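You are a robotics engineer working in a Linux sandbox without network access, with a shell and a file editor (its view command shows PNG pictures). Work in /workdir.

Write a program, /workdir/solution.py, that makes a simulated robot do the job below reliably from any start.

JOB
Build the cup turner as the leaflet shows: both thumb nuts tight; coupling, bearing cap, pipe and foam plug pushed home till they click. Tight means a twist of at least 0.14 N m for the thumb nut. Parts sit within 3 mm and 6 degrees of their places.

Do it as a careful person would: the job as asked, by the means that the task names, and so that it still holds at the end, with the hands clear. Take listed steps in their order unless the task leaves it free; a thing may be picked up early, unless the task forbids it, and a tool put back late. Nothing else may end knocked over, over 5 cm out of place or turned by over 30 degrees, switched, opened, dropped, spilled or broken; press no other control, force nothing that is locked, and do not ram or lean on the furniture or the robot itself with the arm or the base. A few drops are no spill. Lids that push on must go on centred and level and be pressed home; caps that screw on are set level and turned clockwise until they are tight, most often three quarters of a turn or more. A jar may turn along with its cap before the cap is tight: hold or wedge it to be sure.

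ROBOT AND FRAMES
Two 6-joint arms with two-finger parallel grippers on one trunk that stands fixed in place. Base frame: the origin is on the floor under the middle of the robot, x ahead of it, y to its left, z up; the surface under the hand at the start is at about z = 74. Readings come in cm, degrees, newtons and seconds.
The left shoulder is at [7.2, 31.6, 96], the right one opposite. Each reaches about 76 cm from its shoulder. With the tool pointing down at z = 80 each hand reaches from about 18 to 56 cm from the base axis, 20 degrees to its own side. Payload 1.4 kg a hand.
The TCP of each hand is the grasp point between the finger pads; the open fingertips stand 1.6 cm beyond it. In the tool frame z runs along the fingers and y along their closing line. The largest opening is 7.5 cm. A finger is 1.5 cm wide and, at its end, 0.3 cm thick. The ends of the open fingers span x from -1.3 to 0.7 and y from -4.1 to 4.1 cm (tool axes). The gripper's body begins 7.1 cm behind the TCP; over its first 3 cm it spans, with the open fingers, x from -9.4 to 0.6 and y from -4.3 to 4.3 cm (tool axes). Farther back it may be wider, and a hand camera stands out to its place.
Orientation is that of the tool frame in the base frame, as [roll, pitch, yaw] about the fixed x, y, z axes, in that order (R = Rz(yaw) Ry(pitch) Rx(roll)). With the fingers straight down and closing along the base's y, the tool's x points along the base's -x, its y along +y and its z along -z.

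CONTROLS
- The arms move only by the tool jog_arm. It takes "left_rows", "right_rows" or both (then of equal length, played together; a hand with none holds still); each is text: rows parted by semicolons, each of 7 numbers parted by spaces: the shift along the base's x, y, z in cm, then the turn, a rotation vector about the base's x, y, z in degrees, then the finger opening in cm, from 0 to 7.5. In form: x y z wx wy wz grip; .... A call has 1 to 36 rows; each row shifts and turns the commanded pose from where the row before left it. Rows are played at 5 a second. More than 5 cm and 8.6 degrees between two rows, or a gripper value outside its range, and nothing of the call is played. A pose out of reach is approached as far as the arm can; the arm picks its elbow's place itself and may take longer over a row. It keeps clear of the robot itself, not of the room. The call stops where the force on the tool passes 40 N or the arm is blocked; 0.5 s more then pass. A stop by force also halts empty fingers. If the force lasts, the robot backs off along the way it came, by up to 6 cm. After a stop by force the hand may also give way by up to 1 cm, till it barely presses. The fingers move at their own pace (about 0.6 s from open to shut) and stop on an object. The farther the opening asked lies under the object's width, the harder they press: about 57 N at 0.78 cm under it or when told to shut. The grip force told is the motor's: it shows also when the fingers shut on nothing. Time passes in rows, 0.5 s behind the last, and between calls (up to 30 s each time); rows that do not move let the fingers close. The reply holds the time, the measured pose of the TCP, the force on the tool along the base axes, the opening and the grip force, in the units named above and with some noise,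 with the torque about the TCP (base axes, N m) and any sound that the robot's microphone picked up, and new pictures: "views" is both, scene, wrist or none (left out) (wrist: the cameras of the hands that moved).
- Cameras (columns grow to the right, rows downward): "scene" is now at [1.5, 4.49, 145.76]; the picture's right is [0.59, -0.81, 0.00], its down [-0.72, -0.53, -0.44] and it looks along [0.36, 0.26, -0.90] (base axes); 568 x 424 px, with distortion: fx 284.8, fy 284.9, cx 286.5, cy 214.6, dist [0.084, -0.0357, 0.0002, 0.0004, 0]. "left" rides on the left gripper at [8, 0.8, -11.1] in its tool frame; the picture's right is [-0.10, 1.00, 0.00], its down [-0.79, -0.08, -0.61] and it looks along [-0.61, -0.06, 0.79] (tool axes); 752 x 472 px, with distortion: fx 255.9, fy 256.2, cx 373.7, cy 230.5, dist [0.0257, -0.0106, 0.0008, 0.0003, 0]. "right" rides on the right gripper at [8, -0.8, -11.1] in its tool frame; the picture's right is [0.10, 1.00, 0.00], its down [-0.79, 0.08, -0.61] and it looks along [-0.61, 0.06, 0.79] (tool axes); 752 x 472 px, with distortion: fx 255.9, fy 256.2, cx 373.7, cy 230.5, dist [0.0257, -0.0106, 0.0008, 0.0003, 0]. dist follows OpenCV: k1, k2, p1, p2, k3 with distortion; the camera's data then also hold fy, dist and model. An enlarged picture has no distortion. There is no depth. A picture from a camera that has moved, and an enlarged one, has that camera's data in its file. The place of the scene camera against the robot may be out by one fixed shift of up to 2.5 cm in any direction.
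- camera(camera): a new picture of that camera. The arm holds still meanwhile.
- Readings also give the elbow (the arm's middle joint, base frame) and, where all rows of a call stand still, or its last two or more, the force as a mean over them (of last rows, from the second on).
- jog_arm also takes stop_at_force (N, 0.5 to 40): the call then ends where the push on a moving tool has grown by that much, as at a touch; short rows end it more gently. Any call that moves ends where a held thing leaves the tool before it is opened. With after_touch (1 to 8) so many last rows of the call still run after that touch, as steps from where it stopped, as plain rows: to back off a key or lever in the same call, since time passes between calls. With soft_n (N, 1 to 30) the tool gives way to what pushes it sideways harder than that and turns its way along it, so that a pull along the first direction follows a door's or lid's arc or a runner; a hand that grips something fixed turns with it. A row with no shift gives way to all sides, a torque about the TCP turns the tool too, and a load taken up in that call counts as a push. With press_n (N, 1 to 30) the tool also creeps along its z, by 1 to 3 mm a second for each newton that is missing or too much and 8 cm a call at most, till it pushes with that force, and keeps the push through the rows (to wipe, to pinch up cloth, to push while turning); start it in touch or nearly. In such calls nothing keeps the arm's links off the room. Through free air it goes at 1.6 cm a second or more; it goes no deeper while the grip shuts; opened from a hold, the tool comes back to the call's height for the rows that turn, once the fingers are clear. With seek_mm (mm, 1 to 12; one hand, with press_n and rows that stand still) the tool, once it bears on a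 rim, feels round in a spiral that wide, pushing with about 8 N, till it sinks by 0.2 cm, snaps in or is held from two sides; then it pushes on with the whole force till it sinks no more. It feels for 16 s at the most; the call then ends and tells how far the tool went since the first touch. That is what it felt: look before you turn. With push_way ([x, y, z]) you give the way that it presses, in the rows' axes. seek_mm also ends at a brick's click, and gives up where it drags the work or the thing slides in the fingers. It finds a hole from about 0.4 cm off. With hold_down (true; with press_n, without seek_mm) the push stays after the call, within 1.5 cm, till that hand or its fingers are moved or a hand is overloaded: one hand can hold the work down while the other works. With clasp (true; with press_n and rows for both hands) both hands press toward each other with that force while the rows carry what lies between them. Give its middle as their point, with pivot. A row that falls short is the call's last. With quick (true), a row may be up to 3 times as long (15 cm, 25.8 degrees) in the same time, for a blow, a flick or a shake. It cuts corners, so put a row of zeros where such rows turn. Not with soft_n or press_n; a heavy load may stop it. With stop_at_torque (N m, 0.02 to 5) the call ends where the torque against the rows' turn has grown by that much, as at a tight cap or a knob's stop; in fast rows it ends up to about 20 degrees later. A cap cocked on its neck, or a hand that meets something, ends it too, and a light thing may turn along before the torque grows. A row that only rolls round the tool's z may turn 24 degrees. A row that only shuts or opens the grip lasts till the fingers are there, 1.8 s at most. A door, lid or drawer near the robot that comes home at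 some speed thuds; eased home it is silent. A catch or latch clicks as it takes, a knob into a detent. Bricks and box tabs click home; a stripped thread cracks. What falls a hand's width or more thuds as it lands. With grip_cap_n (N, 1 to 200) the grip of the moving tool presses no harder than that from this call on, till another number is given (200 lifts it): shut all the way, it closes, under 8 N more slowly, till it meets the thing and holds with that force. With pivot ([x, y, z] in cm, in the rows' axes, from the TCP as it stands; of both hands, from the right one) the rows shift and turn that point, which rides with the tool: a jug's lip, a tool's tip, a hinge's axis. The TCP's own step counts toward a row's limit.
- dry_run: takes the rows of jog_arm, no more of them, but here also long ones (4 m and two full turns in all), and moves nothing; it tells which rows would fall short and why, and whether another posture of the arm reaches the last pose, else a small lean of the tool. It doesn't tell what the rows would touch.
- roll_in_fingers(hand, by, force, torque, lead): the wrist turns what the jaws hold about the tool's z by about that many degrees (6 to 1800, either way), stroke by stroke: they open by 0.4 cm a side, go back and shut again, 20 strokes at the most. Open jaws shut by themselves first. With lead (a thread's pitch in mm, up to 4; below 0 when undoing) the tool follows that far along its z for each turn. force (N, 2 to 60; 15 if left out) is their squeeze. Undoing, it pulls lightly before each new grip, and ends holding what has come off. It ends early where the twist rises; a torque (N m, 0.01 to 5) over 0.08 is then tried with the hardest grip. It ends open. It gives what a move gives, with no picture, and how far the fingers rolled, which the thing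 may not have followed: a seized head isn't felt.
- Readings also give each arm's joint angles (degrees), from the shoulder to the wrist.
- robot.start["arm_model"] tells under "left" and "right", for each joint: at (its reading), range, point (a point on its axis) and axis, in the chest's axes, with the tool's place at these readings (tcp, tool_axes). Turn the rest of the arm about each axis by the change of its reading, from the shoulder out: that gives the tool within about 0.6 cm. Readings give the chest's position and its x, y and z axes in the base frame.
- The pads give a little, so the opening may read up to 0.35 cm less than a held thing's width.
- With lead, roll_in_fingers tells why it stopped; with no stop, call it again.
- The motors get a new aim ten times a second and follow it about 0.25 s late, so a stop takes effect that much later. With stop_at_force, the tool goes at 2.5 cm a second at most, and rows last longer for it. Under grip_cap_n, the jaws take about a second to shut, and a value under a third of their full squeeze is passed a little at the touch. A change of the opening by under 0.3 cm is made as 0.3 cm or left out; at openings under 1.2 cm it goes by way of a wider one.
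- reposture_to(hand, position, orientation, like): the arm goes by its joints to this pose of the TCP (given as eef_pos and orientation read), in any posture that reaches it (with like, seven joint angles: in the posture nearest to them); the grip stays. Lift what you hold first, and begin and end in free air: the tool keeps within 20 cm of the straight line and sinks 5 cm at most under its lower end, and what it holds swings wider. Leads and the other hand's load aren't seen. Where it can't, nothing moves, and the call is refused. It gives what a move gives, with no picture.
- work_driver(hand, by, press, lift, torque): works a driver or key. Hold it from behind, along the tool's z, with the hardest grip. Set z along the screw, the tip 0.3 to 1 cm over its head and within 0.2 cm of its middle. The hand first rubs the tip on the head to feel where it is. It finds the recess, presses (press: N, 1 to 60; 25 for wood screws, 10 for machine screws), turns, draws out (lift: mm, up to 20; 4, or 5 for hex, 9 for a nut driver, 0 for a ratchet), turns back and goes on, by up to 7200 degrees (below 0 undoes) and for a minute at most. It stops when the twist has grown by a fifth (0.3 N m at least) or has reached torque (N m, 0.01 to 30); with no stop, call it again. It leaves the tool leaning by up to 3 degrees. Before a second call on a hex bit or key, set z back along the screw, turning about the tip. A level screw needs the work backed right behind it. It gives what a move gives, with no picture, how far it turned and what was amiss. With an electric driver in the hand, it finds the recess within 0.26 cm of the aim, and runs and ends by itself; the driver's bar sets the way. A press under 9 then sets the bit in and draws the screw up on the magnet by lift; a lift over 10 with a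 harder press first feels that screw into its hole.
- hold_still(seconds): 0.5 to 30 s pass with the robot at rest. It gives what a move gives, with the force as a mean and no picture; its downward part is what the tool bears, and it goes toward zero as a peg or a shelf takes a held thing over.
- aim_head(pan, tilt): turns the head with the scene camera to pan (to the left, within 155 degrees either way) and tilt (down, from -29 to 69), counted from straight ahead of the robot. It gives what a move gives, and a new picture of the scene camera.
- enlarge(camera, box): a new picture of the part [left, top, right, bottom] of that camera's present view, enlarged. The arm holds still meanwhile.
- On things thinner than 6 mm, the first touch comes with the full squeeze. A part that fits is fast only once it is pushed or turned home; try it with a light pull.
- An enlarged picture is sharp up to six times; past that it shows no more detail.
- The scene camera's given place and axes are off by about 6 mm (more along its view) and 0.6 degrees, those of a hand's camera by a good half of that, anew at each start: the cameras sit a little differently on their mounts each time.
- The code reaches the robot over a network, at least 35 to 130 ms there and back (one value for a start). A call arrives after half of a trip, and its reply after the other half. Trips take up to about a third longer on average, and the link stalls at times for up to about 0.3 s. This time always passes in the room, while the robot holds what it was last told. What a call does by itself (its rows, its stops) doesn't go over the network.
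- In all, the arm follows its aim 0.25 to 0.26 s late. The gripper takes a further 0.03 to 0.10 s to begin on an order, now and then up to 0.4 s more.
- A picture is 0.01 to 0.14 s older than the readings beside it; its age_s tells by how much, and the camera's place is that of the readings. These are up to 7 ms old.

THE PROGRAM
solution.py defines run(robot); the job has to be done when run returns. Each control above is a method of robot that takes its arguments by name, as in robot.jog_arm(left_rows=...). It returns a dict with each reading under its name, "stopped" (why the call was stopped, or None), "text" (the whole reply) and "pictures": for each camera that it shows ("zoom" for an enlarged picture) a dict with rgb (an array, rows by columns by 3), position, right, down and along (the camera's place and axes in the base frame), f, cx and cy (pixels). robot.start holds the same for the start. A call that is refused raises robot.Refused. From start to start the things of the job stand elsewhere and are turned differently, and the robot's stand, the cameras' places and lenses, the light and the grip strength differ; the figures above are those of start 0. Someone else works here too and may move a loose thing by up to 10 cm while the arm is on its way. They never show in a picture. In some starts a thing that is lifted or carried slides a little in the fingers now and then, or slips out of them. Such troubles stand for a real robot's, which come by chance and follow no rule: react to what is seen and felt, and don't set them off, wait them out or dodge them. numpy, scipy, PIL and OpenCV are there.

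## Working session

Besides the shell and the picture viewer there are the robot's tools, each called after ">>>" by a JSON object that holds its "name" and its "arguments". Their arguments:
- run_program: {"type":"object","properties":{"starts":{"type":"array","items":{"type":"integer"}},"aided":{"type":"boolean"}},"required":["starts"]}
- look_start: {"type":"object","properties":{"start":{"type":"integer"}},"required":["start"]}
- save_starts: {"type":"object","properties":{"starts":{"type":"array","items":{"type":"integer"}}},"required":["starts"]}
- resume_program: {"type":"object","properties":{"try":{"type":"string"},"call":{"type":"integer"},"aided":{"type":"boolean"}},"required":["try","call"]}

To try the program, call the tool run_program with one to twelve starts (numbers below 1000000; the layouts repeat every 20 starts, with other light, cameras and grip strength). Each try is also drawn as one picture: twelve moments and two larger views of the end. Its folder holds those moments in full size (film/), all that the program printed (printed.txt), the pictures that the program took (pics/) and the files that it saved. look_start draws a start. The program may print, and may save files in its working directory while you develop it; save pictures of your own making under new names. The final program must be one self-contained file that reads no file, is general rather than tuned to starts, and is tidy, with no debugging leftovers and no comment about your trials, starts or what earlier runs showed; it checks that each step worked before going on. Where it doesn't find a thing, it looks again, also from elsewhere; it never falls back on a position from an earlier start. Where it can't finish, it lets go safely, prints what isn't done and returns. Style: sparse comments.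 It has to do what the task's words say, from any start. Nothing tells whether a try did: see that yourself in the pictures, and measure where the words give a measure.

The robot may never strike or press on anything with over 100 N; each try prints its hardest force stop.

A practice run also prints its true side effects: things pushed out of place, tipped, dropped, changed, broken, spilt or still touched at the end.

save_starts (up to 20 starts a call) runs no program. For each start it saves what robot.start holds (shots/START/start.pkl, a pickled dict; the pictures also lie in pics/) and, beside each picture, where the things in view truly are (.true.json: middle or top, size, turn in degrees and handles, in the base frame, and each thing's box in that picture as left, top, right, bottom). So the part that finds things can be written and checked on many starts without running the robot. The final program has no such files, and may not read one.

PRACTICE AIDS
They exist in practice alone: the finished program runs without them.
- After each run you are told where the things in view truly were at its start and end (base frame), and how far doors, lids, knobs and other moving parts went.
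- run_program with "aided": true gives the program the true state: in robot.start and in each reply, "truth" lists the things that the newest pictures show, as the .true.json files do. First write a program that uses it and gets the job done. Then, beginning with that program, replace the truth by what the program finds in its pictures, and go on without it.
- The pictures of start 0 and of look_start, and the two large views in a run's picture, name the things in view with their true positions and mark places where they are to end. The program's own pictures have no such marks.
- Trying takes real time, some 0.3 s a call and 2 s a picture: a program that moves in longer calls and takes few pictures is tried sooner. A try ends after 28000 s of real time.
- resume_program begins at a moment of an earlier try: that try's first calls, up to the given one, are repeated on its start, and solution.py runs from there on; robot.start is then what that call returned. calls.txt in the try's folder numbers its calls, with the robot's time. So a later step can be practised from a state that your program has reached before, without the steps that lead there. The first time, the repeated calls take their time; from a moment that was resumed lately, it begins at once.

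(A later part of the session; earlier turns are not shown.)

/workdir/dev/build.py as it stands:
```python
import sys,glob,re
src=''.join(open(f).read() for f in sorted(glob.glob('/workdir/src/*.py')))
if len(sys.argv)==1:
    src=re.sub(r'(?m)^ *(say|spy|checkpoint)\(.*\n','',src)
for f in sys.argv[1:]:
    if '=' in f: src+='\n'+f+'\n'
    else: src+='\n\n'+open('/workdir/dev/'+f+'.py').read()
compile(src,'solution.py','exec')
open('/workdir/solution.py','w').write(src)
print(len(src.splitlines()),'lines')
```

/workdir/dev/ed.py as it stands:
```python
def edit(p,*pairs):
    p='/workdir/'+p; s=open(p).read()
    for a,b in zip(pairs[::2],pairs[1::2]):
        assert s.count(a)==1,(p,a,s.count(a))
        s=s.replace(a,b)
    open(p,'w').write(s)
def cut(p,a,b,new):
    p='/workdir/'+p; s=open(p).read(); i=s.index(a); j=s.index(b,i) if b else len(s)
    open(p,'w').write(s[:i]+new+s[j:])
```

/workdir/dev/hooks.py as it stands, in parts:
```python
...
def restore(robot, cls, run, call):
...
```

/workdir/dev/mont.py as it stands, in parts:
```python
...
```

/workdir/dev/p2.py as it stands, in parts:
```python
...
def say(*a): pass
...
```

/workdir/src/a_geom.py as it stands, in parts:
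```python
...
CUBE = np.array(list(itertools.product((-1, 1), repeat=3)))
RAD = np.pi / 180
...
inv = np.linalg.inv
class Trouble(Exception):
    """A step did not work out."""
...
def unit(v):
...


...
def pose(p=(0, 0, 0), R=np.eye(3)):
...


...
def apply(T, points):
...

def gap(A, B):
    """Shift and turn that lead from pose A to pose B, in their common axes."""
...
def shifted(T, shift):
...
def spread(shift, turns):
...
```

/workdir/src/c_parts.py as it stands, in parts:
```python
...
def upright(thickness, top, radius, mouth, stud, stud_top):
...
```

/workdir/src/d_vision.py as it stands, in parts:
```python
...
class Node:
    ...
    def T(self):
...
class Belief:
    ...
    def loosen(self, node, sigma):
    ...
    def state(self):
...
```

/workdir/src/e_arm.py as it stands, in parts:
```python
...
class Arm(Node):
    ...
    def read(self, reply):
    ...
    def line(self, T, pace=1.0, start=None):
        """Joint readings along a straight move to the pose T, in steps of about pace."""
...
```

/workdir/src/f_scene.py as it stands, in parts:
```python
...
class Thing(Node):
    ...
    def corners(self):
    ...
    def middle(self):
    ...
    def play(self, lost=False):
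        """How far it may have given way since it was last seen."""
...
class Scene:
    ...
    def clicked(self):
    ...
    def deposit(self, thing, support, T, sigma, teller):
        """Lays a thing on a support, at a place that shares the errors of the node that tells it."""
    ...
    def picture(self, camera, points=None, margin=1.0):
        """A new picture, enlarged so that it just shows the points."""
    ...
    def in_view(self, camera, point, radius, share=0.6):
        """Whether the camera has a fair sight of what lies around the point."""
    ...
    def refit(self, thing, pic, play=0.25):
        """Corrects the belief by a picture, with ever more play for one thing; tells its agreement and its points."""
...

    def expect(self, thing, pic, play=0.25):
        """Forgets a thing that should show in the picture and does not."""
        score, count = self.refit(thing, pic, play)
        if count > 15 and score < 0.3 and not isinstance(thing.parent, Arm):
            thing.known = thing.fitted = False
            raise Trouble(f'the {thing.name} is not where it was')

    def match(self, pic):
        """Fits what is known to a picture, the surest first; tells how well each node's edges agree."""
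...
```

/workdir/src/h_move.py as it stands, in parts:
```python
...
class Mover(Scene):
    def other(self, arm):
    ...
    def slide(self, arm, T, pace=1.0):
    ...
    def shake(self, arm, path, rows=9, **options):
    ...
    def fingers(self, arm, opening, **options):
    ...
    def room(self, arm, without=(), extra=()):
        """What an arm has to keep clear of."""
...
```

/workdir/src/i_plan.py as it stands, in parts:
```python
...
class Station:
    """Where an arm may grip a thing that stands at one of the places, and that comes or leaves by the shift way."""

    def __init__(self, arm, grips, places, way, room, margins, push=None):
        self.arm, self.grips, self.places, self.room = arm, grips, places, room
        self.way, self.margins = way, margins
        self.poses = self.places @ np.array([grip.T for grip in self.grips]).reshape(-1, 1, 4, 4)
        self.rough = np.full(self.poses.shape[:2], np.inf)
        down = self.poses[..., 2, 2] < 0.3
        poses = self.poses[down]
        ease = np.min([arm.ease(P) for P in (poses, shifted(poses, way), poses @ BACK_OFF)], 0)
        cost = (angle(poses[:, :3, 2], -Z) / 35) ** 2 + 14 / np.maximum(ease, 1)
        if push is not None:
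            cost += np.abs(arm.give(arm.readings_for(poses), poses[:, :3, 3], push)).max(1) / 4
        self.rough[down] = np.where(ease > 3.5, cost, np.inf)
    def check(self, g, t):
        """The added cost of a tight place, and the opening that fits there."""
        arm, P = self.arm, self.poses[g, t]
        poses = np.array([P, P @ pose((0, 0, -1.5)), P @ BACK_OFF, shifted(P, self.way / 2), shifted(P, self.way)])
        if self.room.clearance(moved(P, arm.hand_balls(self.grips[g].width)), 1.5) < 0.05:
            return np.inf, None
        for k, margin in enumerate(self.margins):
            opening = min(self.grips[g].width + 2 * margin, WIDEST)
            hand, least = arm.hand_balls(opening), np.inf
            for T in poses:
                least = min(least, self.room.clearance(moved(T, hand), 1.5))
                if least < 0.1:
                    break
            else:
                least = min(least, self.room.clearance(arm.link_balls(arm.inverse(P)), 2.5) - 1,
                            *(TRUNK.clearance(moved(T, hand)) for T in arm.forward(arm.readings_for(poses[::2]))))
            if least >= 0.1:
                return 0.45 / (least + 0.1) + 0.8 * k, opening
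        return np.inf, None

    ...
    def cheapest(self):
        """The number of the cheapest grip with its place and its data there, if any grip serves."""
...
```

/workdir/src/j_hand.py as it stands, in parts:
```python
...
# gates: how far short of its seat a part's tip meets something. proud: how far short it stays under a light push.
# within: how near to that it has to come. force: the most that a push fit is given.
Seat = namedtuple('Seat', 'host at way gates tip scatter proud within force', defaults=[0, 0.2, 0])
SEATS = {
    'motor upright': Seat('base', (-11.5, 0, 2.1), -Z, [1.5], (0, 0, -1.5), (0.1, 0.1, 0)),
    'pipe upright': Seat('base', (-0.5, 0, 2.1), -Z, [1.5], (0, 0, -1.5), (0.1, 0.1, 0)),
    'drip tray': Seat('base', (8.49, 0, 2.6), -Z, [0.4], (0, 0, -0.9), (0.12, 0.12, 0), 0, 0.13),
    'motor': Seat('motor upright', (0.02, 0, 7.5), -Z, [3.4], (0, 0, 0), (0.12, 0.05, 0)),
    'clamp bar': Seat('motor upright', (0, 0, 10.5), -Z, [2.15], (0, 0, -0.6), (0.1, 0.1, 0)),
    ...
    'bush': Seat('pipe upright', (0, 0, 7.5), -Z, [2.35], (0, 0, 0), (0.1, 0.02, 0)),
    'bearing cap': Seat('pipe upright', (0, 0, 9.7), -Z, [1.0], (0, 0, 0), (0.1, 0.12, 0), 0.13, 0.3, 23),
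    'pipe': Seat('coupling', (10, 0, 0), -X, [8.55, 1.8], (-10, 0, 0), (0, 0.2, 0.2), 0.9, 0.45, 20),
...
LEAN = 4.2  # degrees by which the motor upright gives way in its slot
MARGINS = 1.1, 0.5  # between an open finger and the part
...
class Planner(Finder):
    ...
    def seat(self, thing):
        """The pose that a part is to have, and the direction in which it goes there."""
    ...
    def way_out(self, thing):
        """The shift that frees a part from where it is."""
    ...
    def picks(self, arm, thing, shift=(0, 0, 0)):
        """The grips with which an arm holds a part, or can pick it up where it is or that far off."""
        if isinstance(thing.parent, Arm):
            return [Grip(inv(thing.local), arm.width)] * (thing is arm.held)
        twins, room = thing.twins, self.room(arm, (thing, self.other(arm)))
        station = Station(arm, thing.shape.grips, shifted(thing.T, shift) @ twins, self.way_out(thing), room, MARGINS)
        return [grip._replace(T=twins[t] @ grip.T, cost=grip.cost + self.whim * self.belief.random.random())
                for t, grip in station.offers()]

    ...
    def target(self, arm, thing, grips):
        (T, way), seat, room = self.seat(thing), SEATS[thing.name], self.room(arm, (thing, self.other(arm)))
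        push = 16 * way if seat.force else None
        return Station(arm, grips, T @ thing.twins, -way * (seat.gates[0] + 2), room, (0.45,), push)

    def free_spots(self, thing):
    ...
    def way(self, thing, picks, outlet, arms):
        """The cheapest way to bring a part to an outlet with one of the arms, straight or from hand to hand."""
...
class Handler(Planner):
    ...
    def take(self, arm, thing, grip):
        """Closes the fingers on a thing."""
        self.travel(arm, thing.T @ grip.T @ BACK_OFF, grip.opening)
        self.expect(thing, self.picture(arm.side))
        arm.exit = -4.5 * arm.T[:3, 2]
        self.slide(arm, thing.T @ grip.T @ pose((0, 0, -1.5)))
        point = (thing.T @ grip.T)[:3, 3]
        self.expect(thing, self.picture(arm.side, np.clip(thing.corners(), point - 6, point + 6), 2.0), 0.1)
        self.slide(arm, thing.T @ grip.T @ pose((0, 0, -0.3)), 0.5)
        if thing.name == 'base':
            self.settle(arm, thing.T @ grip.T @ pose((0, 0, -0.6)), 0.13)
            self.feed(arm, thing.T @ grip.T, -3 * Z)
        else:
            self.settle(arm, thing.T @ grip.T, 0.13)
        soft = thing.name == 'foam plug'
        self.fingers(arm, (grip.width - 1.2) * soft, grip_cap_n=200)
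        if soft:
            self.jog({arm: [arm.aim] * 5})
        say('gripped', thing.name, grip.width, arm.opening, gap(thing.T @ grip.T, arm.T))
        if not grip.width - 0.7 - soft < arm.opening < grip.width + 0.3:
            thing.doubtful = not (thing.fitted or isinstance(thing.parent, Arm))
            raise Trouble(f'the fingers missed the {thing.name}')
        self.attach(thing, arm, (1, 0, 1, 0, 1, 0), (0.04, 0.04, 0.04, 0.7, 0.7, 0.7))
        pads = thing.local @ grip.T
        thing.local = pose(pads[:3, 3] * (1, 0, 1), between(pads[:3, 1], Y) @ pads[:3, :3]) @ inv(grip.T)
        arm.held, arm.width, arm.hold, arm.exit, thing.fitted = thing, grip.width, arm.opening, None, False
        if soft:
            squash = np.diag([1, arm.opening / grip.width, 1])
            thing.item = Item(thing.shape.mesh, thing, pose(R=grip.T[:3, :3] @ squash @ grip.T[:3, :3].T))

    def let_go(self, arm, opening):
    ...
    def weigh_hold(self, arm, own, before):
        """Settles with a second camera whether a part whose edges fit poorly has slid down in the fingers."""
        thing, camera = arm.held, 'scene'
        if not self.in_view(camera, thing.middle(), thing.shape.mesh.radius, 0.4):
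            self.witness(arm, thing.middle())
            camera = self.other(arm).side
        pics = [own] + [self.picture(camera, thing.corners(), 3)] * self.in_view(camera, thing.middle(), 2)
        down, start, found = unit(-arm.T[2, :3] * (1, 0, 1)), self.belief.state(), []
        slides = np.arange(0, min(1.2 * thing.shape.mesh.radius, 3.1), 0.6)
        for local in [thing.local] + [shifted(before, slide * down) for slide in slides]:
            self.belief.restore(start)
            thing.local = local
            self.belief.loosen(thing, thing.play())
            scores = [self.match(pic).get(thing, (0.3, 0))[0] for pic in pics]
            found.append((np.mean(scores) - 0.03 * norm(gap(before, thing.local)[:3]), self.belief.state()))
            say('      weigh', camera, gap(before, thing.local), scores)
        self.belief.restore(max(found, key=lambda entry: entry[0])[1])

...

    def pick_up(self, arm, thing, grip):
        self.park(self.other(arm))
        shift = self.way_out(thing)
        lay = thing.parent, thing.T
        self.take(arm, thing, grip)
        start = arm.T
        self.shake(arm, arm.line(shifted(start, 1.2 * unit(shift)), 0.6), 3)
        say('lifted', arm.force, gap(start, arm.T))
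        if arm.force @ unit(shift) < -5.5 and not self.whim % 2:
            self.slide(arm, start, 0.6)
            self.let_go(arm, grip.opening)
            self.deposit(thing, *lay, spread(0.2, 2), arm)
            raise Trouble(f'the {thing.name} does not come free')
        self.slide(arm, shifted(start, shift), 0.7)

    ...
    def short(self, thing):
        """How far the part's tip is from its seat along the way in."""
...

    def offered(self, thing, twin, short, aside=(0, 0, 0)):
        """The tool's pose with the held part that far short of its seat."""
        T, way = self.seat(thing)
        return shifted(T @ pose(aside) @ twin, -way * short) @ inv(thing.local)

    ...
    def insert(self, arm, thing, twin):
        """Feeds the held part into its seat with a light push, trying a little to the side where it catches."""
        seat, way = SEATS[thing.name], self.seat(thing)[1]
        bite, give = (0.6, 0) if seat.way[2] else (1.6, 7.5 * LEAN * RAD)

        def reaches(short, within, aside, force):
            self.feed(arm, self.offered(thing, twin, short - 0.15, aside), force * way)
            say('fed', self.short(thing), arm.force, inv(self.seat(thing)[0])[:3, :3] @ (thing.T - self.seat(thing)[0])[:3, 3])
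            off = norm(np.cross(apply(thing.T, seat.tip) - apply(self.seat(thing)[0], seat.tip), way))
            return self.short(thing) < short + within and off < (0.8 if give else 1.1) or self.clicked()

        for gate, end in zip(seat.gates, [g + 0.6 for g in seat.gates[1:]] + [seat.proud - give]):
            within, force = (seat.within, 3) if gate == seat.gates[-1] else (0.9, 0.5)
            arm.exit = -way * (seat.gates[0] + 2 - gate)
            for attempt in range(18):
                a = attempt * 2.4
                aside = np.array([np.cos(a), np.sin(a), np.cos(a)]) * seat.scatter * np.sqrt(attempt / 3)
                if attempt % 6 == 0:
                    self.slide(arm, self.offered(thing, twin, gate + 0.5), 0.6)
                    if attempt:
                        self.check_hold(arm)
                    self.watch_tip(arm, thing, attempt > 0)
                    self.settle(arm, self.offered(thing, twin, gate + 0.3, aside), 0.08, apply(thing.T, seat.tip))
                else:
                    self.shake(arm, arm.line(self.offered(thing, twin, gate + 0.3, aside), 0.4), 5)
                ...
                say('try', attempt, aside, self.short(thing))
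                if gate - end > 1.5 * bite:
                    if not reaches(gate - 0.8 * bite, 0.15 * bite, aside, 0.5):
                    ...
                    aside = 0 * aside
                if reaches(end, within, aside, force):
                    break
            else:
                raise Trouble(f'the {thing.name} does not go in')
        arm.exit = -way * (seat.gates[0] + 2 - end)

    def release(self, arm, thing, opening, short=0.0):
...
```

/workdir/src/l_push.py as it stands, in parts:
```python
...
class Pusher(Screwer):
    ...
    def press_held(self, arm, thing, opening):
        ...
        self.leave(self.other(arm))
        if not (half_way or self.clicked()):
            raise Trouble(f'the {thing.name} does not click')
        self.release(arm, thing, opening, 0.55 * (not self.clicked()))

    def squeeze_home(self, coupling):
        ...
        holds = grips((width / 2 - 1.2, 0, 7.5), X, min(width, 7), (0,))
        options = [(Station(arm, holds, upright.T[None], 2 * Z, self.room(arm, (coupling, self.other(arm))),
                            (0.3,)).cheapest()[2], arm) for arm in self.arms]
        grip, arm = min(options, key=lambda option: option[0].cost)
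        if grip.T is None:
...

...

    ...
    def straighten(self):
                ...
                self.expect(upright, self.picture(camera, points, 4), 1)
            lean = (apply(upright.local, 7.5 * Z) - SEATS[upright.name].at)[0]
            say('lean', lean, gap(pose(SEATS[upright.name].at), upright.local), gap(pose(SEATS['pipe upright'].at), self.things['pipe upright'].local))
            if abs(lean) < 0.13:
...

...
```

```bash
cd /workdir && python dev/mont.py /tmp/m.jpg 2 0.9 runs/055_start38/v104.jpg runs/055_start38/v105.jpg runs/055_start38/v106.jpg runs/055_start38/v107.jpg; cat src/c_parts.py
```

```text
# ---------------------------------------------------------------- the parts, each with x along the pipe and z up

LEVEL = pose(R=[[0, 0, 1], [1, 0, 0], [0, 1, 0]])
HALF_TURN = about(2, [0, 180])
EITHER_SIDE = [a @ b for a in about(1, [0, 180]) for b in HALF_TURN]
ANY_ROLL = about(0, np.arange(0, 360, 15))
Grip = namedtuple('Grip', 'T width cost opening', defaults=[0, None])


def grips(point, closing, width, depths=(0.5,), cost=0.0):
    """Tool poses all round a closing line; depths tell how far beyond the TCP that line lies."""
    start = pose(point, between(Y, closing))
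    return [Grip(start @ T @ flip @ pose((0, 0, -depth)), width, cost + 0.6 * k)
            for T in about(1, np.arange(0, 360, 15)) for flip in HALF_TURN for k, depth in enumerate(depths)]


def rest(up, height):
    return pose((0, 0, height), between(up, Z))


class Shape:
    """twins: turns that change nothing. rests: the ways it can lie. top: the height at which others may lie on it."""

    def __init__(self, mesh, blocks, rests, holds=(), twins=(SAME,), colour='grey', painted=None, top=0):
        self.mesh, self.blocks, self.rests, self.colour, self.top = mesh, blocks, rests, colour, top
        self.grips, self.twins = list(holds), np.array(twins)
        self.balls = balls(mesh.surface(max(1.0, mesh.radius / 4)), 0.0)
        self.painted = mesh.corners if painted is None else painted
        self.blob = np.sqrt(np.prod(np.sort(np.ptp(self.painted, axis=0))[1:])) / 2
        self.level = apply(rests[0], self.painted.mean(0))[2] + 1.5 * (not top)
        self.sunk = apply(rests[0], mesh.corners)[:, 2].min() < -1
        self.stands = [T for T in rests if abs(apply(T, mesh.corners)[:, 2].min()) < 0.2]
        self.lies = self.distinct([yaw @ T for T in rests for yaw in about(2, np.arange(0, 360, 10))], 8)

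    def apart(self, A, B):
        """The least angle between the poses A and B, of which there may be many."""
        traces = np.einsum('...ij,kij->...k', np.asarray(B)[..., :3, :3], (A @ self.twins)[:, :3, :3])
        return np.arccos(min((traces.max() - 1) / 2, 1)) / RAD

    def slant(self, T):
        """How far a pose leans from the nearest way to lie."""
        return angle((T @ self.twins)[:, None, 2, :3], np.array(self.rests)[:, 2, :3]).min()

    def distinct(self, poses, degrees):
        kept = poses[:1]
        for T in poses[1:]:
            if self.apart(T, [U for U in kept if abs(U[2, 3] - T[2, 3]) < 0.3] or [T @ turn(99 * (X + Y + Z))]) > degrees:
                kept.append(T)
        return kept

    def leans(self):
        """Ways to lie aslant, as on the edge of a board."""
        slants = [turn(a * axis) for axis in (X, Y) for a in (-18, 18, -40, 40)[:2 + 2 * (self.mesh.radius < 2)]]
        poses = [yaw @ slant @ T for T in self.rests[:3] for slant in slants for yaw in about(2, np.arange(0, 360, 15))]
        return [pose((0, 0, -apply(pose(R=T[:3, :3]), self.mesh.corners)[:, 2].min()), T[:3, :3])
                for T in self.distinct([pose(R=T[:3, :3]) for T in poses], 12)]


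def upright(thickness, top, radius, mouth, stud, stud_top):
    half = [(2.3, -1.5), (2.5, -1.3), (2.5, 0), (5, 0), (5, top - 0.4), (4.6, top), (radius + mouth, top),
            (radius, top - mouth)]
    arc = [(radius * np.cos(a), 7.5 - radius * np.sin(a)) for a in np.linspace(0, np.pi, 13)]
    xs, pin = (-thickness / 2, thickness / 2), [(0, top - 0.3), (0.3, top - 0.3), (0.3, stud_top - 0.08),
                                                (0.22, stud_top), (0, stud_top)]
    mesh = Mesh(prism(half + arc + [(-y, z) for y, z in half[::-1]], *xs, LEVEL),
                *[lathe(pin, pose((0, y, 0)), 16) for y in (-stud, stud)])
    blocks = [block(xs, (-2.5, 2.5), (-1.5, 0)), block(xs, (-5, 5), (0, 7.5 - radius))]
    for s in (-1, 1):
        blocks += [block(xs, (s * radius, s * 5), (0, top)), rod(0.3, top, stud_top, pose((0, s * stud, 0)))]
    prong = (radius + 5) / 2
    holds = grips((0, prong - 0.3, 6.5), X, thickness) + grips((0, prong, 7.5), X, thickness, cost=0.5)
    holds += grips((0, 0, 4.6), X, thickness, cost=-0.5) + grips((0, prong, 8.2), Y, 5 - radius, (0.7,), 3)
    return Shape(mesh, blocks, [SAME, rest(X, thickness / 2), rest(Y, 5)], holds, HALF_TURN, 'wood')


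def beam(width, length, height, holes, twins, colour):
    size = [(-v / 2, v / 2) for v in (width, length, height)]
    rings = [(np.array([0, y, s * height / 2]), s * Z, 0.355) for y in (-holes, holes) for s in (1, -1)]
    holds = grips((0, 0, 0), X, width, (1.1, 1.4)) + grips((0, 0, 0), Z, height, (1.1, 1.4), 1)
    for axis, size_across in ((X, width), (Z, height)):
        holds += grips((0, 0.27 * length, 0), axis, size_across, (1.1, 1.4), 2.5)
    rests = [rest(Z, height / 2), rest(X, width / 2)]
    return Shape(Mesh(box(*size), rings=rings), [block(*size)], rests, holds, twins, colour)


def make_base():
    hollows = [((-12.45, -10.55), (-2.55, 2.55), 1.7), ((-1.15, 0.15), (-2.55, 2.55), 1.7),
               ((2.89, 14.09), (-2.92, 2.92), 0.4)]
    blocks = [block((-15, 15), (s * 2.9, s * 6), (0, 2.1)) for s in (-1, 1)]
    for x0, x1, top in ((-15, -12.45, 2.1), (-12.45, -10.55, 0.4), (-10.55, 2.89, 2.1), (2.89, 15, 1.7)):
        blocks.append(block((x0, x1), (-3, 3), (0, top)))
    return Shape(Mesh(plate((-15, 15), (-6, 6), (0.3, 2.1), hollows)), blocks, [SAME], colour='wood', top=2.1)


def make_motor():
    body = [(0, -1.2), (2.7, -1.2), (2.7, -1.03), (2.46, -1.03), (2.46, 1.16), (0, 1.16)]
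    shaft = [(0, 1), (0.35, 1), (0.35, 2.7), (0.25, 2.8), (0, 2.8)]
    ears = [((0.99, 1.16), ys, (-0.58, 0.58)) for ys in ((2.42, 3.3), (-3.3, -2.42))]
    mesh = Mesh(lathe(body, LEVEL), lathe(shaft, LEVEL, 20), *[box(*ear) for ear in ears])
    blocks = [rod(2.46, -1.2, 1.16, LEVEL), rod(2.7, -1.2, -1.03, LEVEL), rod(0.35, 1, 2.8, LEVEL)]
    holds = grips((-0.02, 0, 1.5), X, 2.36, (0.6, 0.9)) + grips((-0.2, 0, 0), Z, 5.4, (0.8,), 3)
    rests = [pose((0, 0, 3.2)), rest(X, 1.2)] + [pose((0, 0, 2.55), rot(6 * Y) @ rot(roll * X)) for roll in (0, -45, 45)]
    return Shape(mesh, blocks + [block(*ear) for ear in ears], rests, holds, about(0, [0, 180]))


def make_nut():
    profile = [(0, -0.65), (0.75, -0.65), (0.75, -0.2), (1.12, -0.2), (1.12, 0.59), (1.06, 0.65), (0, 0.65)]
    mesh = Mesh(lathe(profile), rings=[(0.65 * Z, Z, 0.34), (-0.65 * Z, -Z, 0.43)])
    holds = grips((0, 0, 0.22), Y, 2.2, (0.85, 1.1, 1.28)) + grips((0, 0, 0), Z, 1.3, (1.0,), 2)[:2]
    return Shape(mesh, [rod(1.1, -0.2, 0.65), rod(0.75, -0.65, 0)], [rest(Z, 0.65), rest(-Z, 0.65), rest(X, 1.1)],
                 holds, about(2, np.arange(0, 360, 15)), 'gold')


def make_coupling():
    profile = [(0, -0.6), (0.37, -0.6), (0.37, -1.65), (0.52, -1.8), (1.25, -1.8), (1.35, -1.7), (1.35, 1.8),
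               (1.25, 1.8), (1.1, 1.65), (1.1, 0), (0, 0)]
    return Shape(Mesh(lathe(profile, LEVEL)), [rod(1.35, -1.8, 1.8, LEVEL)],
                 [rest(Z, 1.35), rest(X, 1.8), rest(-X, 1.8)], grips((0.3, 0, 0), Y, 2.7, (0.8, 1.05)), ANY_ROLL)


def make_bush():
    half = [(1.14, -0.76), (1.29, -0.91), (1.8, -0.91), (1.8, -0.66), (1.45, -0.66)]
    profile = half + [(r, -z) for r, z in half[::-1]] + half[:1]
    holds = grips((0, 0, 0.9), X, 1.82) + grips((0, 0, 0), Y, 3.6, (0.9,), 3)
    return Shape(Mesh(lathe(profile, LEVEL)), [rod(1.8, -0.91, 0.91, LEVEL)], [rest(Z, 1.8), rest(X, 0.91)], holds,
                 [a @ b for a in ANY_ROLL for b in HALF_TURN])


def make_pipe():
    profile = [(0.8, -10), (0.97, -10), (1.07, -9.9), (1.07, 9.9), (0.97, 10), (0.8, 10), (0.8, -10)]
    band = [(1.02, 2.7), (1.075, 2.7), (1.075, 5.7), (1.02, 5.7)]
    holds = grips((1, 0, 0), Y, 2.14, (0.7, 1.0)) + grips((4, 0, 0), Y, 2.14, (0.7, 1.0), 1.5)
    return Shape(Mesh(lathe(profile, LEVEL, 28), lathe(band, LEVEL, 28)), [rod(1.07, -10, 10, LEVEL)],
                 [rest(Z, 1.07)], holds, ANY_ROLL, 'blue', Mesh(lathe(band, LEVEL, 12)).corners)


def make_foam():
    profile = [(0, 1.2), (1.09, 1.2), (1.09, -2.6), (1.29, -2.8), (2.7, -2.8), (2.9, -2.6), (2.9, 1.6), (2.4, 2.8),
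               (0, 2.8)]
    holds = [Grip(pose((0, 0, 2.9), rot(90 * Z) @ rot(180 * Y)) @ flip, 5.6, 0) for flip in HALF_TURN]
    return Shape(Mesh(lathe(profile, LEVEL)), [rod(2.9, -2.8, 2.8, LEVEL)], [rest(Z, 2.9), rest(X, 2.8), rest(-X, 2.8)],
                 holds, ANY_ROLL, 'green')


def make_tray():
    size = (-5.5, 5.5), (-2.8, 2.8), (-0.9, 0.9)
    holds = grips((0, 0, 0.2), Y, 5.6, (0.9, 1.2)) + grips((3, 0, 0.2), Y, 5.6, (0.9, 1.2), 1.5)
    holds += grips((0, 1.8, 0), Z, 1.8, cost=4) + grips((5.35, 0, 0.45), X, 0.3, (0.95,), 4)
    holds += grips((0, 2.65, 0.45), Y, 0.3, (0.95,), 2.5) + grips((2.5, 2.65, 0.45), Y, 0.3, (0.95,), 3.5)
    holds += grips((-2.5, 2.65, 0.45), Y, 0.3, (0.95,), 3.5)
    blocks = [block(*size[:2], (-0.9, -0.55))]
    for s in (-1, 1):
        blocks += [block((s * 5.2, s * 5.5), *size[1:]), block(size[0], (s * 2.5, s * 2.8), size[2])]
    return Shape(Mesh(plate(*size, [((-5.2, 5.2), (-2.5, 2.5), 1.45)])), blocks,
                 [rest(Z, 0.9), rest(-Z, 0.9), rest(Y, 2.8)], holds, HALF_TURN, 'pink')


def make_board():
    size = (-12, 12), (-14, 14), (0, 1.8)
    return Shape(Mesh(box(*size)), [block(*size)], [SAME], twins=HALF_TURN, colour='dark', top=1.8)


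def make_leaflet():
    lean = turn(-29 * X)
    sheet = Mesh([apply(lean, face) for face in box((-21, 21), (0, 0.05), (1.1, 30.8))])
    shape = Shape(sheet, carried([block((-22, 22), (-0.5, 12), (0, 31.5))], lean), [SAME], colour='print')
    shape.lies = list(about(2, np.arange(-130, -49, 5)))
    return shape


# Where the holders of the two parts boards keep a part, and the room that their rails take up
KITS = [{'pipe upright': (-1, 6, 1.8), 'motor upright': (-8, 6, 1.8), 'motor': (6.33, 6, 5)},
        {'pipe': (0, 9.5, 2.87), 'foam plug': (-6.7, 1.5, 4.7), 'coupling': (1.5, 1.5, 3.15), 'bush': (8.5, 1.5, 3.6)}]
HOLDERS = {name: kit for kit in KITS for name in kit}
RAILS = {'motor': [block((5.5, 7.2), (4.1, 7.9), (1.8, 3))], 'foam plug': [block((-9, -4.4), (-0.6, 3.6), (1.8, 2.25))],
         'pipe': [block((x - 1, x + 1), (7.3, 11.7), (1.8, 2.25)) for x in (-7, 7)],
         'coupling': [block((0.3, 2.7), (-1.2, 4.2), (1.8, 2.25))], 'bush': [block((7.3, 9.7), (-1.5, 4.5), (1.8, 2.25))]}


def make_shapes():
    board, nut = make_board(), make_nut()
    return {
        'base': make_base(), 'leaflet': make_leaflet(), 'first board': board, 'second board': board,
        'pipe upright': upright(1.2, 9.0, 1.5, 0.1, 3.0, 10.0),
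        'motor upright': upright(1.8, 9.85, 2.53, 0.2, 3.7, 12.05),
        'motor': make_motor(), 'pipe': make_pipe(), 'foam plug': make_foam(), 'coupling': make_coupling(),
        'bush': make_bush(), 'drip tray': make_tray(), 'bearing cap': beam(1.2, 8, 1.4, 3.0, EITHER_SIDE, 'red'),
        'clamp bar': beam(1.8, 10, 1.2, 3.7, HALF_TURN, 'brown'), 'first nut': nut, 'second nut': nut,
    }
```

View /tmp/m.jpg

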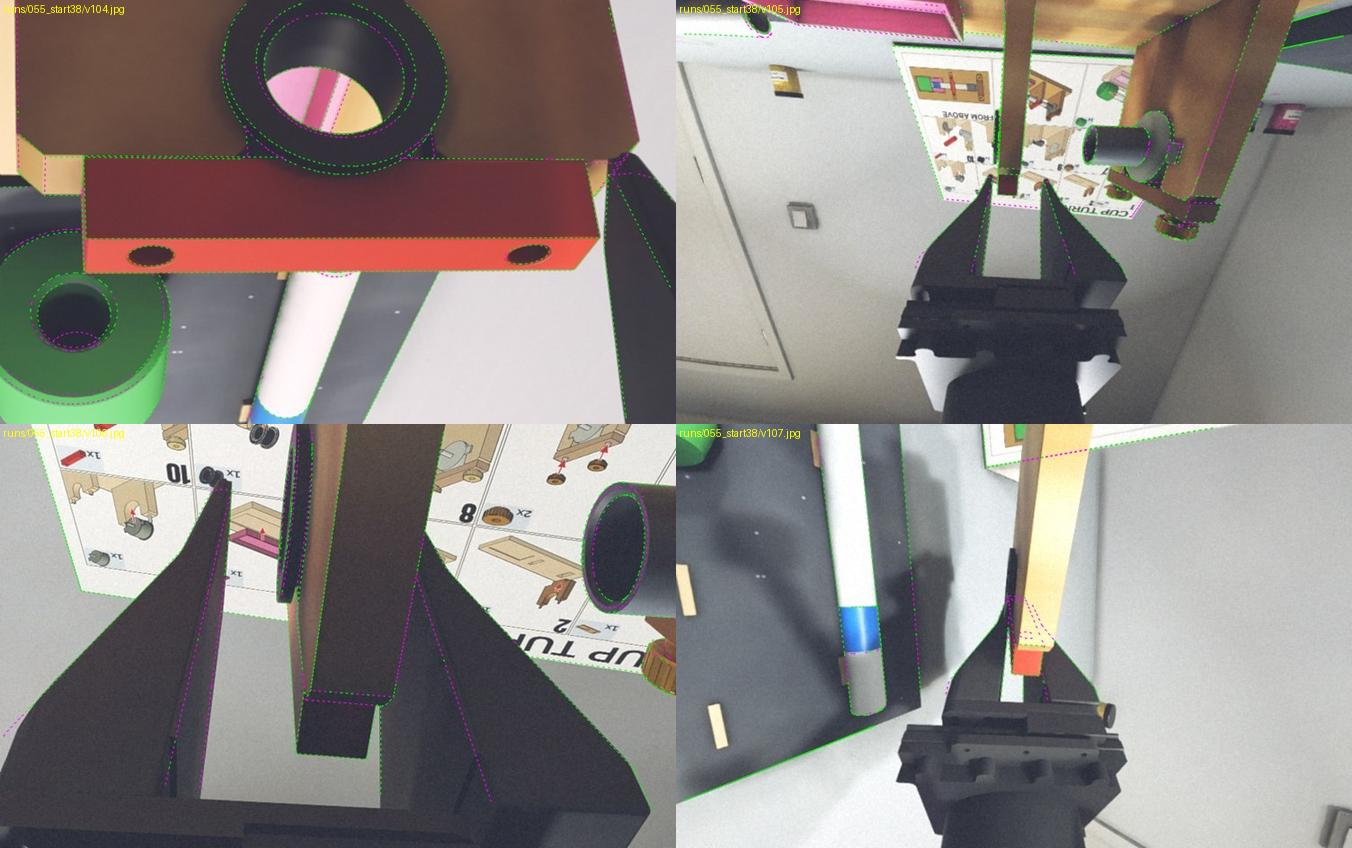

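```bash
cd /workdir && cat > /tmp/e.py <<'EOF'
exec(open('/workdir/dev/ed.py').read())
edit('src/i_plan.py',
'''    """Where an arm may grip a thing that stands at one of the places, and that comes or leaves by the shift way."""

    def __init__(self, arm, grips, places, way, room, margins, push=None):
        self.arm, self.grips, self.places, self.room = arm, grips, places, room
        self.way, self.margins = way, margins
''',
'''    """Where an arm may grip a thing that stands at one of the places, and that comes or leaves by the shift way."""

    def __init__(self, arm, grips, places, way, room, margins, push=None, spare=0.05):
        self.arm, self.grips, self.places, self.room = arm, grips, places, room
        self.way, self.margins, self.spare = way, margins, spare
''',
'''1.5) < 0.05:
            return np.inf, None''', '''1.5) < self.spare:
            return np.inf, None''')
edit('src/j_hand.py',
'''# within: how near to that it has to come. force: the most that a push fit is given.
Seat = namedtuple('Seat', 'host at way gates tip scatter proud within force', defaults=[0, 0.2, 0])''',
'''# within: how near to that it has to come. force: the most that a push fit is given. spare: room for shut fingers.
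Seat = namedtuple('Seat', 'host at way gates tip scatter proud within force spare', defaults=[0, 0.2, 0, 0.05])''',
'''0.13, 0.3, 23),''', '''0.13, 0.3, 23, 0.3),''',
'''        twins, room = thing.twins, self.room(arm, (thing, self.other(arm)))
        station = Station(arm, thing.shape.grips, shifted(thing.T, shift) @ twins, self.way_out(thing), room, MARGINS)
''',
'''        twins, room = thing.twins, self.room(arm, (thing, self.other(arm)))
        station = Station(arm, thing.shape.grips, shifted(thing.T, shift) @ twins, self.way_out(thing), room, MARGINS,
                          spare=SEATS[thing.name].spare if thing.fitted else 0.05)
''',
'''(0.45,), push)
''', '''(0.45,), push, seat.spare)
''',
'''        pics = [own] + [self.picture(camera, thing.corners(), 3)] * self.in_view(camera, thing.middle(), 2)
''',
'''        pics = [own, self.picture(camera, thing.corners(), 3)] if self.in_view(camera, thing.middle(), 2) else [own]
''',
'''        self.expect(thing, self.picture(arm.side))
        arm.exit = -4.5 * arm.T[:3, 2]
        self.slide(arm, thing.T @ grip.T @ pose((0, 0, -1.5)))
        point = (thing.T @ grip.T)[:3, 3]
        self.expect(thing, self.picture(arm.side, np.clip(thing.corners(), point - 6, point + 6), 2.0), 0.1)
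''',
'''        least = 0.3 - 0.06 * self.whim  # a part may hardly show in the hand's shadow
        self.expect(thing, self.picture(arm.side), least=least)
        arm.exit = -4.5 * arm.T[:3, 2]
        self.slide(arm, thing.T @ grip.T @ pose((0, 0, -1.5)))
        point = (thing.T @ grip.T)[:3, 3]
        self.expect(thing, self.picture(arm.side, np.clip(thing.corners(), point - 6, point + 6), 2.0), 0.1, least)
''',
'''        lay = thing.parent, thing.T
        self.take(arm, thing, grip)
        start = arm.T
        self.shake(arm, arm.line(shifted(start, 1.2 * unit(shift)), 0.6), 3)
        say('lifted', arm.force, gap(start, arm.T))
        if arm.force @ unit(shift) < -5.5 and not self.whim % 2:
            self.slide(arm, start, 0.6)
            self.let_go(arm, grip.opening)
            self.deposit(thing, *lay, spread(0.2, 2), arm)
            raise Trouble(f'the {thing.name} does not come free')
''',
'''        host, lay, fitted = thing.parent, thing.T, thing.fitted
        self.take(arm, thing, grip)
        start = arm.T
        self.shake(arm, arm.line(shifted(start, 1.2 * unit(shift)), 0.6), 3)
        say('lifted', arm.force, gap(start, arm.T))
        if arm.force @ unit(shift) < -5.5 and not self.whim % 2 or fitted and self.comes_along(arm, host):
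            self.slide(arm, start, 0.6)
            self.let_go(arm, grip.opening)
            self.deposit(thing, host, lay, spread(0.2, 2), arm)
            thing.fitted = fitted
            raise Trouble(f'the {thing.name} does not come free')
''',
'''    def pick_up(self, arm, thing, grip):
''',
'''    def comes_along(self, arm, host):
        """Whether the part that bore the held one has been lifted with it."""
        pic, start, scores = self.picture(arm.side), self.belief.state(), []
        for rise in (0, -self.short(arm.held) * self.seat(arm.held)[1]):
            host.local = inv(host.parent.T) @ shifted(host.T, rise)
            scores.append(self.match(pic).get(host, (0, 0))[0])
            self.belief.restore(start)
        say('comes along', scores)
        return scores[1] > scores[0] + 0.1

    def pick_up(self, arm, thing, grip):
''',
'''        bite, give = (0.6, 0) if seat.way[2] else (1.6, 7.5 * LEAN * RAD)
''', '''        bite = 0.6 if seat.way[2] else 1.6
''',
'''off < (0.8 if give else 1.1) or''', '''off < (1.1 if seat.way[2] else 0.8) or''',
'''        for gate, end in zip(seat.gates, [g + 0.6 for g in seat.gates[1:]] + [seat.proud - give]):
            within, force = (seat.within, 3) if gate == seat.gates[-1] else (0.9, 0.5)
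''',
'''        for gate, end in zip(seat.gates, [g + 0.6 for g in seat.gates[1:]] + [seat.proud]):
            within, force = (seat.within, 3) if gate == seat.gates[-1] else (0.9, 0.5)
''',
'''                if gate - end > 1.5 * bite:''',
'''                give = 7.5 * LEAN * RAD + self.lean() if gate == seat.gates[-1] and not seat.way[2] else 0
                if gate - end > 1.5 * bite:''',
'''                if reaches(end, within, aside, force):''', '''                if reaches(end - give, within, aside, force):''',
'''        arm.exit = -way * (seat.gates[0] + 2 - end)
''', '''        arm.exit = -way * (seat.gates[0] + 2 - self.short(thing))
''',
'''    def offered(self''', '''    def lean(self):
        """How far the motor has come toward the pipe's end by the lean of its upright."""
        return (apply(self.things['motor upright'].local, 7.5 * Z) - SEATS['motor upright'].at)[0]

    def offered(self''')
edit('src/f_scene.py',
'''    def expect(self, thing, pic, play=0.25):''', '''    def expect(self, thing, pic, play=0.25, least=0.3):''',
'''count > 15 and score < 0.3 and not''', '''count > 15 and score < least and not''')
edit('src/l_push.py',
'''        options = [(Station(arm, holds, upright.T[None], 2 * Z, self.room(arm, (coupling, self.other(arm))),
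                            (0.3,)).cheapest()[2], arm) for arm in self.arms]
''',
'''        options = [(Station(arm, holds, upright.T[None], 2 * Z, self.room(arm, (coupling, self.other(arm))),
                            (0.3,), spare=-1).cheapest()[2], arm) for arm in self.arms]
''',
'''            lean = (apply(upright.local, 7.5 * Z) - SEATS[upright.name].at)[0]
''', '''            lean = self.lean()
''',
'''        if not (half_way or self.clicked()):
            raise Trouble(f'the {thing.name} does not click')
''',
'''        if half_way and not self.clicked():
            self.belief.loosen(self.things['motor upright'], self.things['motor upright'].play())
            self.refit(thing, self.picture(arm.side, apply(thing.T, seat.tip) + 5 * CUBE, 0))
            say('stays', self.short(thing), self.lean(), gap(self.seat(thing)[0], thing.T)[:3])
        if not self.clicked() and not (half_way and self.short(thing) < 0.95):
            raise Trouble(f'the {thing.name} does not go on')
''')
EOF
python /tmp/e.py; cat dev/p2.py; sed -n 1,60p src/e_arm.py | head -90
```

```text
# offline: cap press, cap flip, foam press on all layouts
exec(open('/workdir/dev/ts.py').read())
def say(*a): pass
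def cost(s, f, *a):
    out=[]
    def touch(arms,node,point,way,turns,opening):
        out.append('/'.join(f'{s.stance(arm,s.room(arm,arms),node,point,way,turns,opening)[0]:.0f}' for arm in arms))
        if all(x=='inf' for x in out[-1].split('/')): raise Trouble('x')
    s.touch=touch
    with contextlib.suppress(Trouble): f(*a)
    return ','.join(out)
for n in map(int,sys.argv[1:]):
    t0=time.time(); s=upto(n,'pipe'); cap=s.things['bearing cap']; line=f'{n} top '+cost(s,s.on_top,cap,0)
    cap.local, cap.twins = cap.local @ turn(180 * Y), HALF_TURN
    for k in range(3):
        picks={a:s.picks(a,cap) for a in s.arms}; line+=f' picks{[len(p) for p in picks.values()]}'
        way=s.way(cap,picks,s.target,s.arms)
        if way: line+=f' {nm(way.arm)}{"x"*bool(way.meeting)}{way.cost:.0f}'; break
        way=any(picks.values()) and s.way(cap,picks,outlet:=s.shelf(cap,s.arms),s.arms)
        if not way: line+=' NONE'; break
        if way.meeting:
            a=s.other(way.arm); g,t,_=(st:=outlet(a,cap,[way.meeting.taken])).cheapest(); place=st.places[t]
        else: place=way.place
        s.put(cap,s.under(cap,place[:3,3],0)[0],place,np.zeros(6)); cap.fitted=False
        line+=f' shelf{nm(way.arm)}{"x"*bool(way.meeting)}{way.cost:.0f} up{place[2,2]:.0f}'
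    print(line,f'{time.time()-t0:.0f}s',flush=True)


# ---------------------------------------------------------------- the arms

LOW, HIGH = np.array([-148, -88, 2, -88, 2, -118]), np.array([173, 118, 165, 88, 178, 118])
TOOL, BACK_OFF = pose((4.4, 0, 16.64)), pose((0, 0, -4.5))
STIFFNESS = np.array([1.4, 1.4, 1.4, 0.18, 0.18, 0.18])  # N m for each degree that a joint is short of its aim
FRICTION = np.array([0.25, 0.8, 0.4, 0.55, 0.45, 0.35])
SLACK = np.array([0.05, 0.07, 0.09, 0.12, 0.14, 0.2])
WIDEST, TIP = 7.5, 1.52
TRUNK = Solids([block((-20, 16.8), (-43.7, 43.7), (78.4, 86.6)), rod(7, 60, 150)]
               + [rod(6.6, 80, 107, pose((6, y, 0))) for y in (-30, 30)])
# Cross-sections of a finger: z, x of the back edge, and y of the inner and outer face
FINGER = [(1.28, -0.45, -0.03, 0.24), (0.98, -0.75, -0.02, 0.37), (0.08, -1.77, 0.03, 0.53), (-1.12, -2.81, 0.1, 0.72),
          (-2.32, -3.86, 0.16, 1.19), (-3.92, -5.5, 0.24, 1.85), (-5, -9.2, 0.3, 2.28), (-5.52, -9.2, 0.33, 2.49),
          (-6.3, -9.2, 0.37, 2.47)]


def finger(sign):
    rings = []
    for z, back, inner, outer in FINGER[::-1]:
        front = 0.52 if z > 1 else 0.63 - 0.01 * z
        rings.append(np.array([(back, inner, z), (front, inner, z), (front, outer, z), (back, outer, z)]))
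    faces = [rings[0][::-1], rings[-1]]
    faces += [np.array([p[i - 1], p[i], q[i], q[i - 1]]) for p, q in zip(rings, rings[1:]) for i in range(4)]
    return Mesh([(face * (1, sign, 1))[::sign] for face in faces])


class Arm(Node):
    """The true pose of a TCP. Its unknowns are the joints' offsets, their sag, and their slack of the moment."""

    def __init__(self, robot, side, belief):
        super().__init__()
        self.robot, self.side, self.belief = robot, side, belief
        self.sign = s = -1 if side == 'left' else 1
        self.shoulder = np.array([6, -30 * s, 96])
        self.joints = [(self.shoulder, 2, s, 0), ((2, 0, 0), 1, 1, 0), ((0, 0, 26.4), 1, 1, 0),
                       ((-6, 0, 24.5), 1, 1, 0), ((0, 0, 7.4), 0, s, 90), ((0, 0, 0), 2, s, 0)]
        self.errors = np.r_[np.zeros(6), 0.5, 0.5, 0.3, np.zeros(6)]
        self.q = self.held = self.exit = None
        self.order = self.width = self.hold = WIDEST
        belief.reset(self, np.r_[1.6, 1.6, 1.6, 2.5, 2.5, 3.2, 0.6, 0.6, 0.6, SLACK])
        self.read(robot.start)
        self.aim = self.q
        mount = camera_pose({'position': (8, -0.8 * s, -11.1), 'right': (0.098 * s, 0.995, 0),
                             'down': (-0.786, 0.0775 * s, -0.613), 'along': (-0.61, 0.06 * s, 0.79)})
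        self.camera = Node(self, mount)
        belief.reset(self.camera, spread(0.32, 0.3))
        self.fingers = {k: finger(k) for k in (1, -1)}
        self.finger_balls = {k: balls(mesh.surface(1.3), 0.0) for k, mesh in self.fingers.items()}
        for rows in self.finger_balls.values():
            rows[:, 3] = np.clip(-0.06 * rows[:, 2], 0, None)
            rows[rows[:, 2] > 1.2, 2] = TIP
        self.body_blocks = [block((-9.5, 0.9), (-4.7, 4.7), (-9.3, -6.3)), rod(3.2, -21, -9, pose((-4.4, 0, 0))),
                            block((-2, 8), (-1.2, 1.2), (-15.5, -11.5))]
        self.body_blocks += carried([block((-1.6, 1.6), (-1.6, 1.6), (-3, 0))], mount)
        self.body = Mesh(box((-9.5, 0.9), (-4.9, 4.9), (-9.3, -6.35)), box((-7.4, -1.4), (-3, 3), (-21, -9)))
        self.body_balls = np.concatenate([
            balls(Mesh(box((-9.2, 0.6), (-4.4, 4.4), (-9, -6.6))).surface(2.6), 0.8),
            balls([(-4.4, 0, z) for z in (-11, -14, -17)], 4.2), balls(apply(mount, [(0, 0, -1.3)]), 2.9),
```

```bash
cd /workdir && python - <<'EOF'
exec(open('/workdir/dev/ed.py').read())
edit('src/j_hand.py', '''        if arm.force @ unit(shift) < -5.5 and not self.whim % 2 or fitted and self.comes_along(arm, host):
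''', '''        stuck = arm.force @ unit(shift) < -5.5 and not self.whim % 2
        if stuck or fitted and shift[2] > 1 and self.comes_along(arm, host):
''')
EOF
export OMP_NUM_THREADS=1 OPENBLAS_NUM_THREADS=1; grep -n "def shifted" -A6 src/a_geom.py; grep -n "def state" -A14 src/d_vision.py; (python dev/p2.py 0 1 2 3 4 5 6 7 8 9 > /tmp/a.txt 2>&1 & python dev/p2.py 10 11 12 13 14 15 16 17 18 19 > /tmp/b.txt 2>&1; wait); cat /tmp/a.txt /tmp/b.txt
```

```text
72:def shifted(T, shift):
73-    T = T.copy()
74-    T[..., :3, 3] += shift
75-    return T
76-
77-
78-def angle(a, b):
255:    def state(self):
256-        return [n.estimate() for n in self.nodes], self.P.copy()
257-
258-    def restore(self, state, step=None):
259-        step = np.zeros(len(self.P)) if step is None else step
260-        for node, estimate in zip(self.nodes, state[0]):
261-            node.correct(estimate, step[node.slot])
262-        self.P = state[1].copy()
263-
264-    def slopes(self, node, other, point):
265-        """How the unknowns shift a point of node, and turn node, against the other node."""
266-        J = np.zeros((6, len(self.P)))
267-        for link, sign in ((node, 1), (other, -1)):
268-            while link is not None:
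269-                if link.slot is not None:
0 top 4/inf picks[7, 0] shelfLx23 up1 picks[6, 13] L7 9s
1 top 4/7 picks[6, 3] Lx21 18s
2 top 4/7 picks[6, 3] Rx20 8s
3 top 4/inf picks[6, 0] shelfLx25 up1 picks[1, 12] L9 11s
4 top 4/inf picks[7, 0] shelfLx26 up1 picks[4, 17] L9 12s
5 top 4/inf picks[8, 4] Rx17 4s
6 top 4/inf picks[8, 0] shelfLx21 up1 picks[22, 40] L6 19s
7 top 4/inf picks[7, 0] shelfLx21 up1 picks[23, 40] L6 18s
8 top 4/inf picks[6, 6] Rx18 20s
9 top 4/inf picks[8, 0] shelfLx21 up1 picks[8, 27] L6 20s
10 top 4/8 picks[6, 2] Rx20 10s
11 top 4/inf picks[6, 1] Rx20 9s
12 top 4/inf picks[7, 0] shelfLx21 up1 picks[24, 41] L6 20s
13 top 4/inf picks[5, 0] shelfLx41 up1 picks[0, 11] shelfRx26 up1 picks[41, 0] L7 16s
14 top 4/inf picks[7, 0] shelfLx21 up1 picks[24, 37] L6 15s
15 top 4/inf picks[6, 0] shelfLx22 up1 picks[16, 39] L7 19s
16 top 4/inf picks[6, 2] Lx21 6s
17 top 4/inf picks[7, 0] shelfLx21 up1 picks[32, 40] L6 19s
18 top 4/inf picks[8, 0] shelfLx25 up1 picks[3, 11] L9 10s
19 top 4/inf picks[6, 0] shelfLx23 up1 picks[30, 36] L6 23s
```

```bash
cd /workdir && python dev/build.py hooks t8 "RESUME=('055_start38',486)" MAXT=6 MAXS=3400
```

```text
2991 lines
```

>>> {"name": "resume_program", "arguments": {"try": "055_start38", "call": 486, "aided": true}}

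```text
start 38: the program ran to its end; ended at 1576 s after 200 calls; force stops 0; side effects: none; picture: runs/056_start38/film.png
truly, at the start (base frame, cm): turner base middle [38.7, 23.3, 75.0], turned -95.0 degrees; motor upright middle [40.9, 62.9, 81.0], turned -97.0 degrees; pipe upright middle [40.0, 55.9, 80.0], turned -97.0 degrees; drip tray middle [23.3, 1.2, 76.7], turned 86.0 degrees; geared motor middle [39.0, 47.9, 79.0], turned 87.0 degrees; clamp bar middle [25.5, 66.9, 76.4], turned -39.0 degrees; bearing bush middle [33.0, -14.8, 77.6], turned -110.0 degrees; thumb nut middle [31.5, 56.9, 76.4], turned -139.0 degrees; thumb nut middle [28.3, 42.6, 74.6], turned 22.0 degrees; shaft coupling middle [33.2, -7.8, 77.1], turned 88.0 degrees; bearing cap middle [22.1, 54.6, 76.4], turned -90.0 degrees; banded pipe middle [41.2, -6.5, 76.8], turned -110.0 degrees; green foam plug middle [33.4, 0.4, 78.6], turned -92.0 degrees; pipe parts board middle [31.7, -6.2, 75.0], turned -92.0 degrees; motor parts board middle [34.0, 55.7, 75.4], turned -97.0 degrees; purple t-shirt middle [35.1, -44.0, 76.8], its own corners (two of the hem, then the upper outer ends) [[33.3, -50.3, 74.2], [42.0, -47.4, 74.2], [44.7, -44.4, 74.1], [26.9, -48.4, 74.1]], the middle of its top edge [37.2, -34.0, 74.2], 20% lying open
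truly, at the end (base frame, cm): turner base middle [38.4, 21.6, 75.0], turned -94.0 degrees; motor upright middle [39.2, 33.1, 81.3], turned -94.0 degrees; pipe upright middle [38.4, 22.0, 80.4], turned -94.0 degrees; drip tray middle [37.8, 13.2, 76.6], turned 86.0 degrees; geared motor middle [39.2, 32.4, 83.6], turned -98.0 degrees; clamp bar middle [39.2, 33.2, 86.6], turned -95.0 degrees; bearing bush middle [38.4, 21.9, 83.6], turned 75.0 degrees; thumb nut middle [35.6, 33.4, 87.8], turned -167.0 degrees; thumb nut middle [42.9, 32.9, 87.8], turned -111.0 degrees; shaft coupling middle [39.0, 29.8, 83.6], turned 74.0 degrees; bearing cap middle [38.4, 21.9, 85.8], turned 85.0 degrees; banded pipe middle [38.2, 19.8, 83.5], turned -3.0 degrees; green foam plug middle [37.6, 11.0, 83.5], turned 161.0 degrees; purple t-shirt middle [35.1, -44.0, 76.8], its own corners (two of the hem, then the upper outer ends) [[33.3, -50.3, 74.2], [42.0, -47.4, 74.2], [44.7, -44.4, 74.1], [26.9, -48.4, 74.1]], the middle of its top edge [37.2, -34.0, 74.2], 20% lying open; motor parts board middle [34.0, 55.7, 75.4], turned -97.0 degrees
t=1566 done: 12 troubles: None
JUDGE bush[ 0.2  -0.02 -0.  ] cap[ 0.2  -0.02 -0.  ]
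done 1750s real, cpu 73
```

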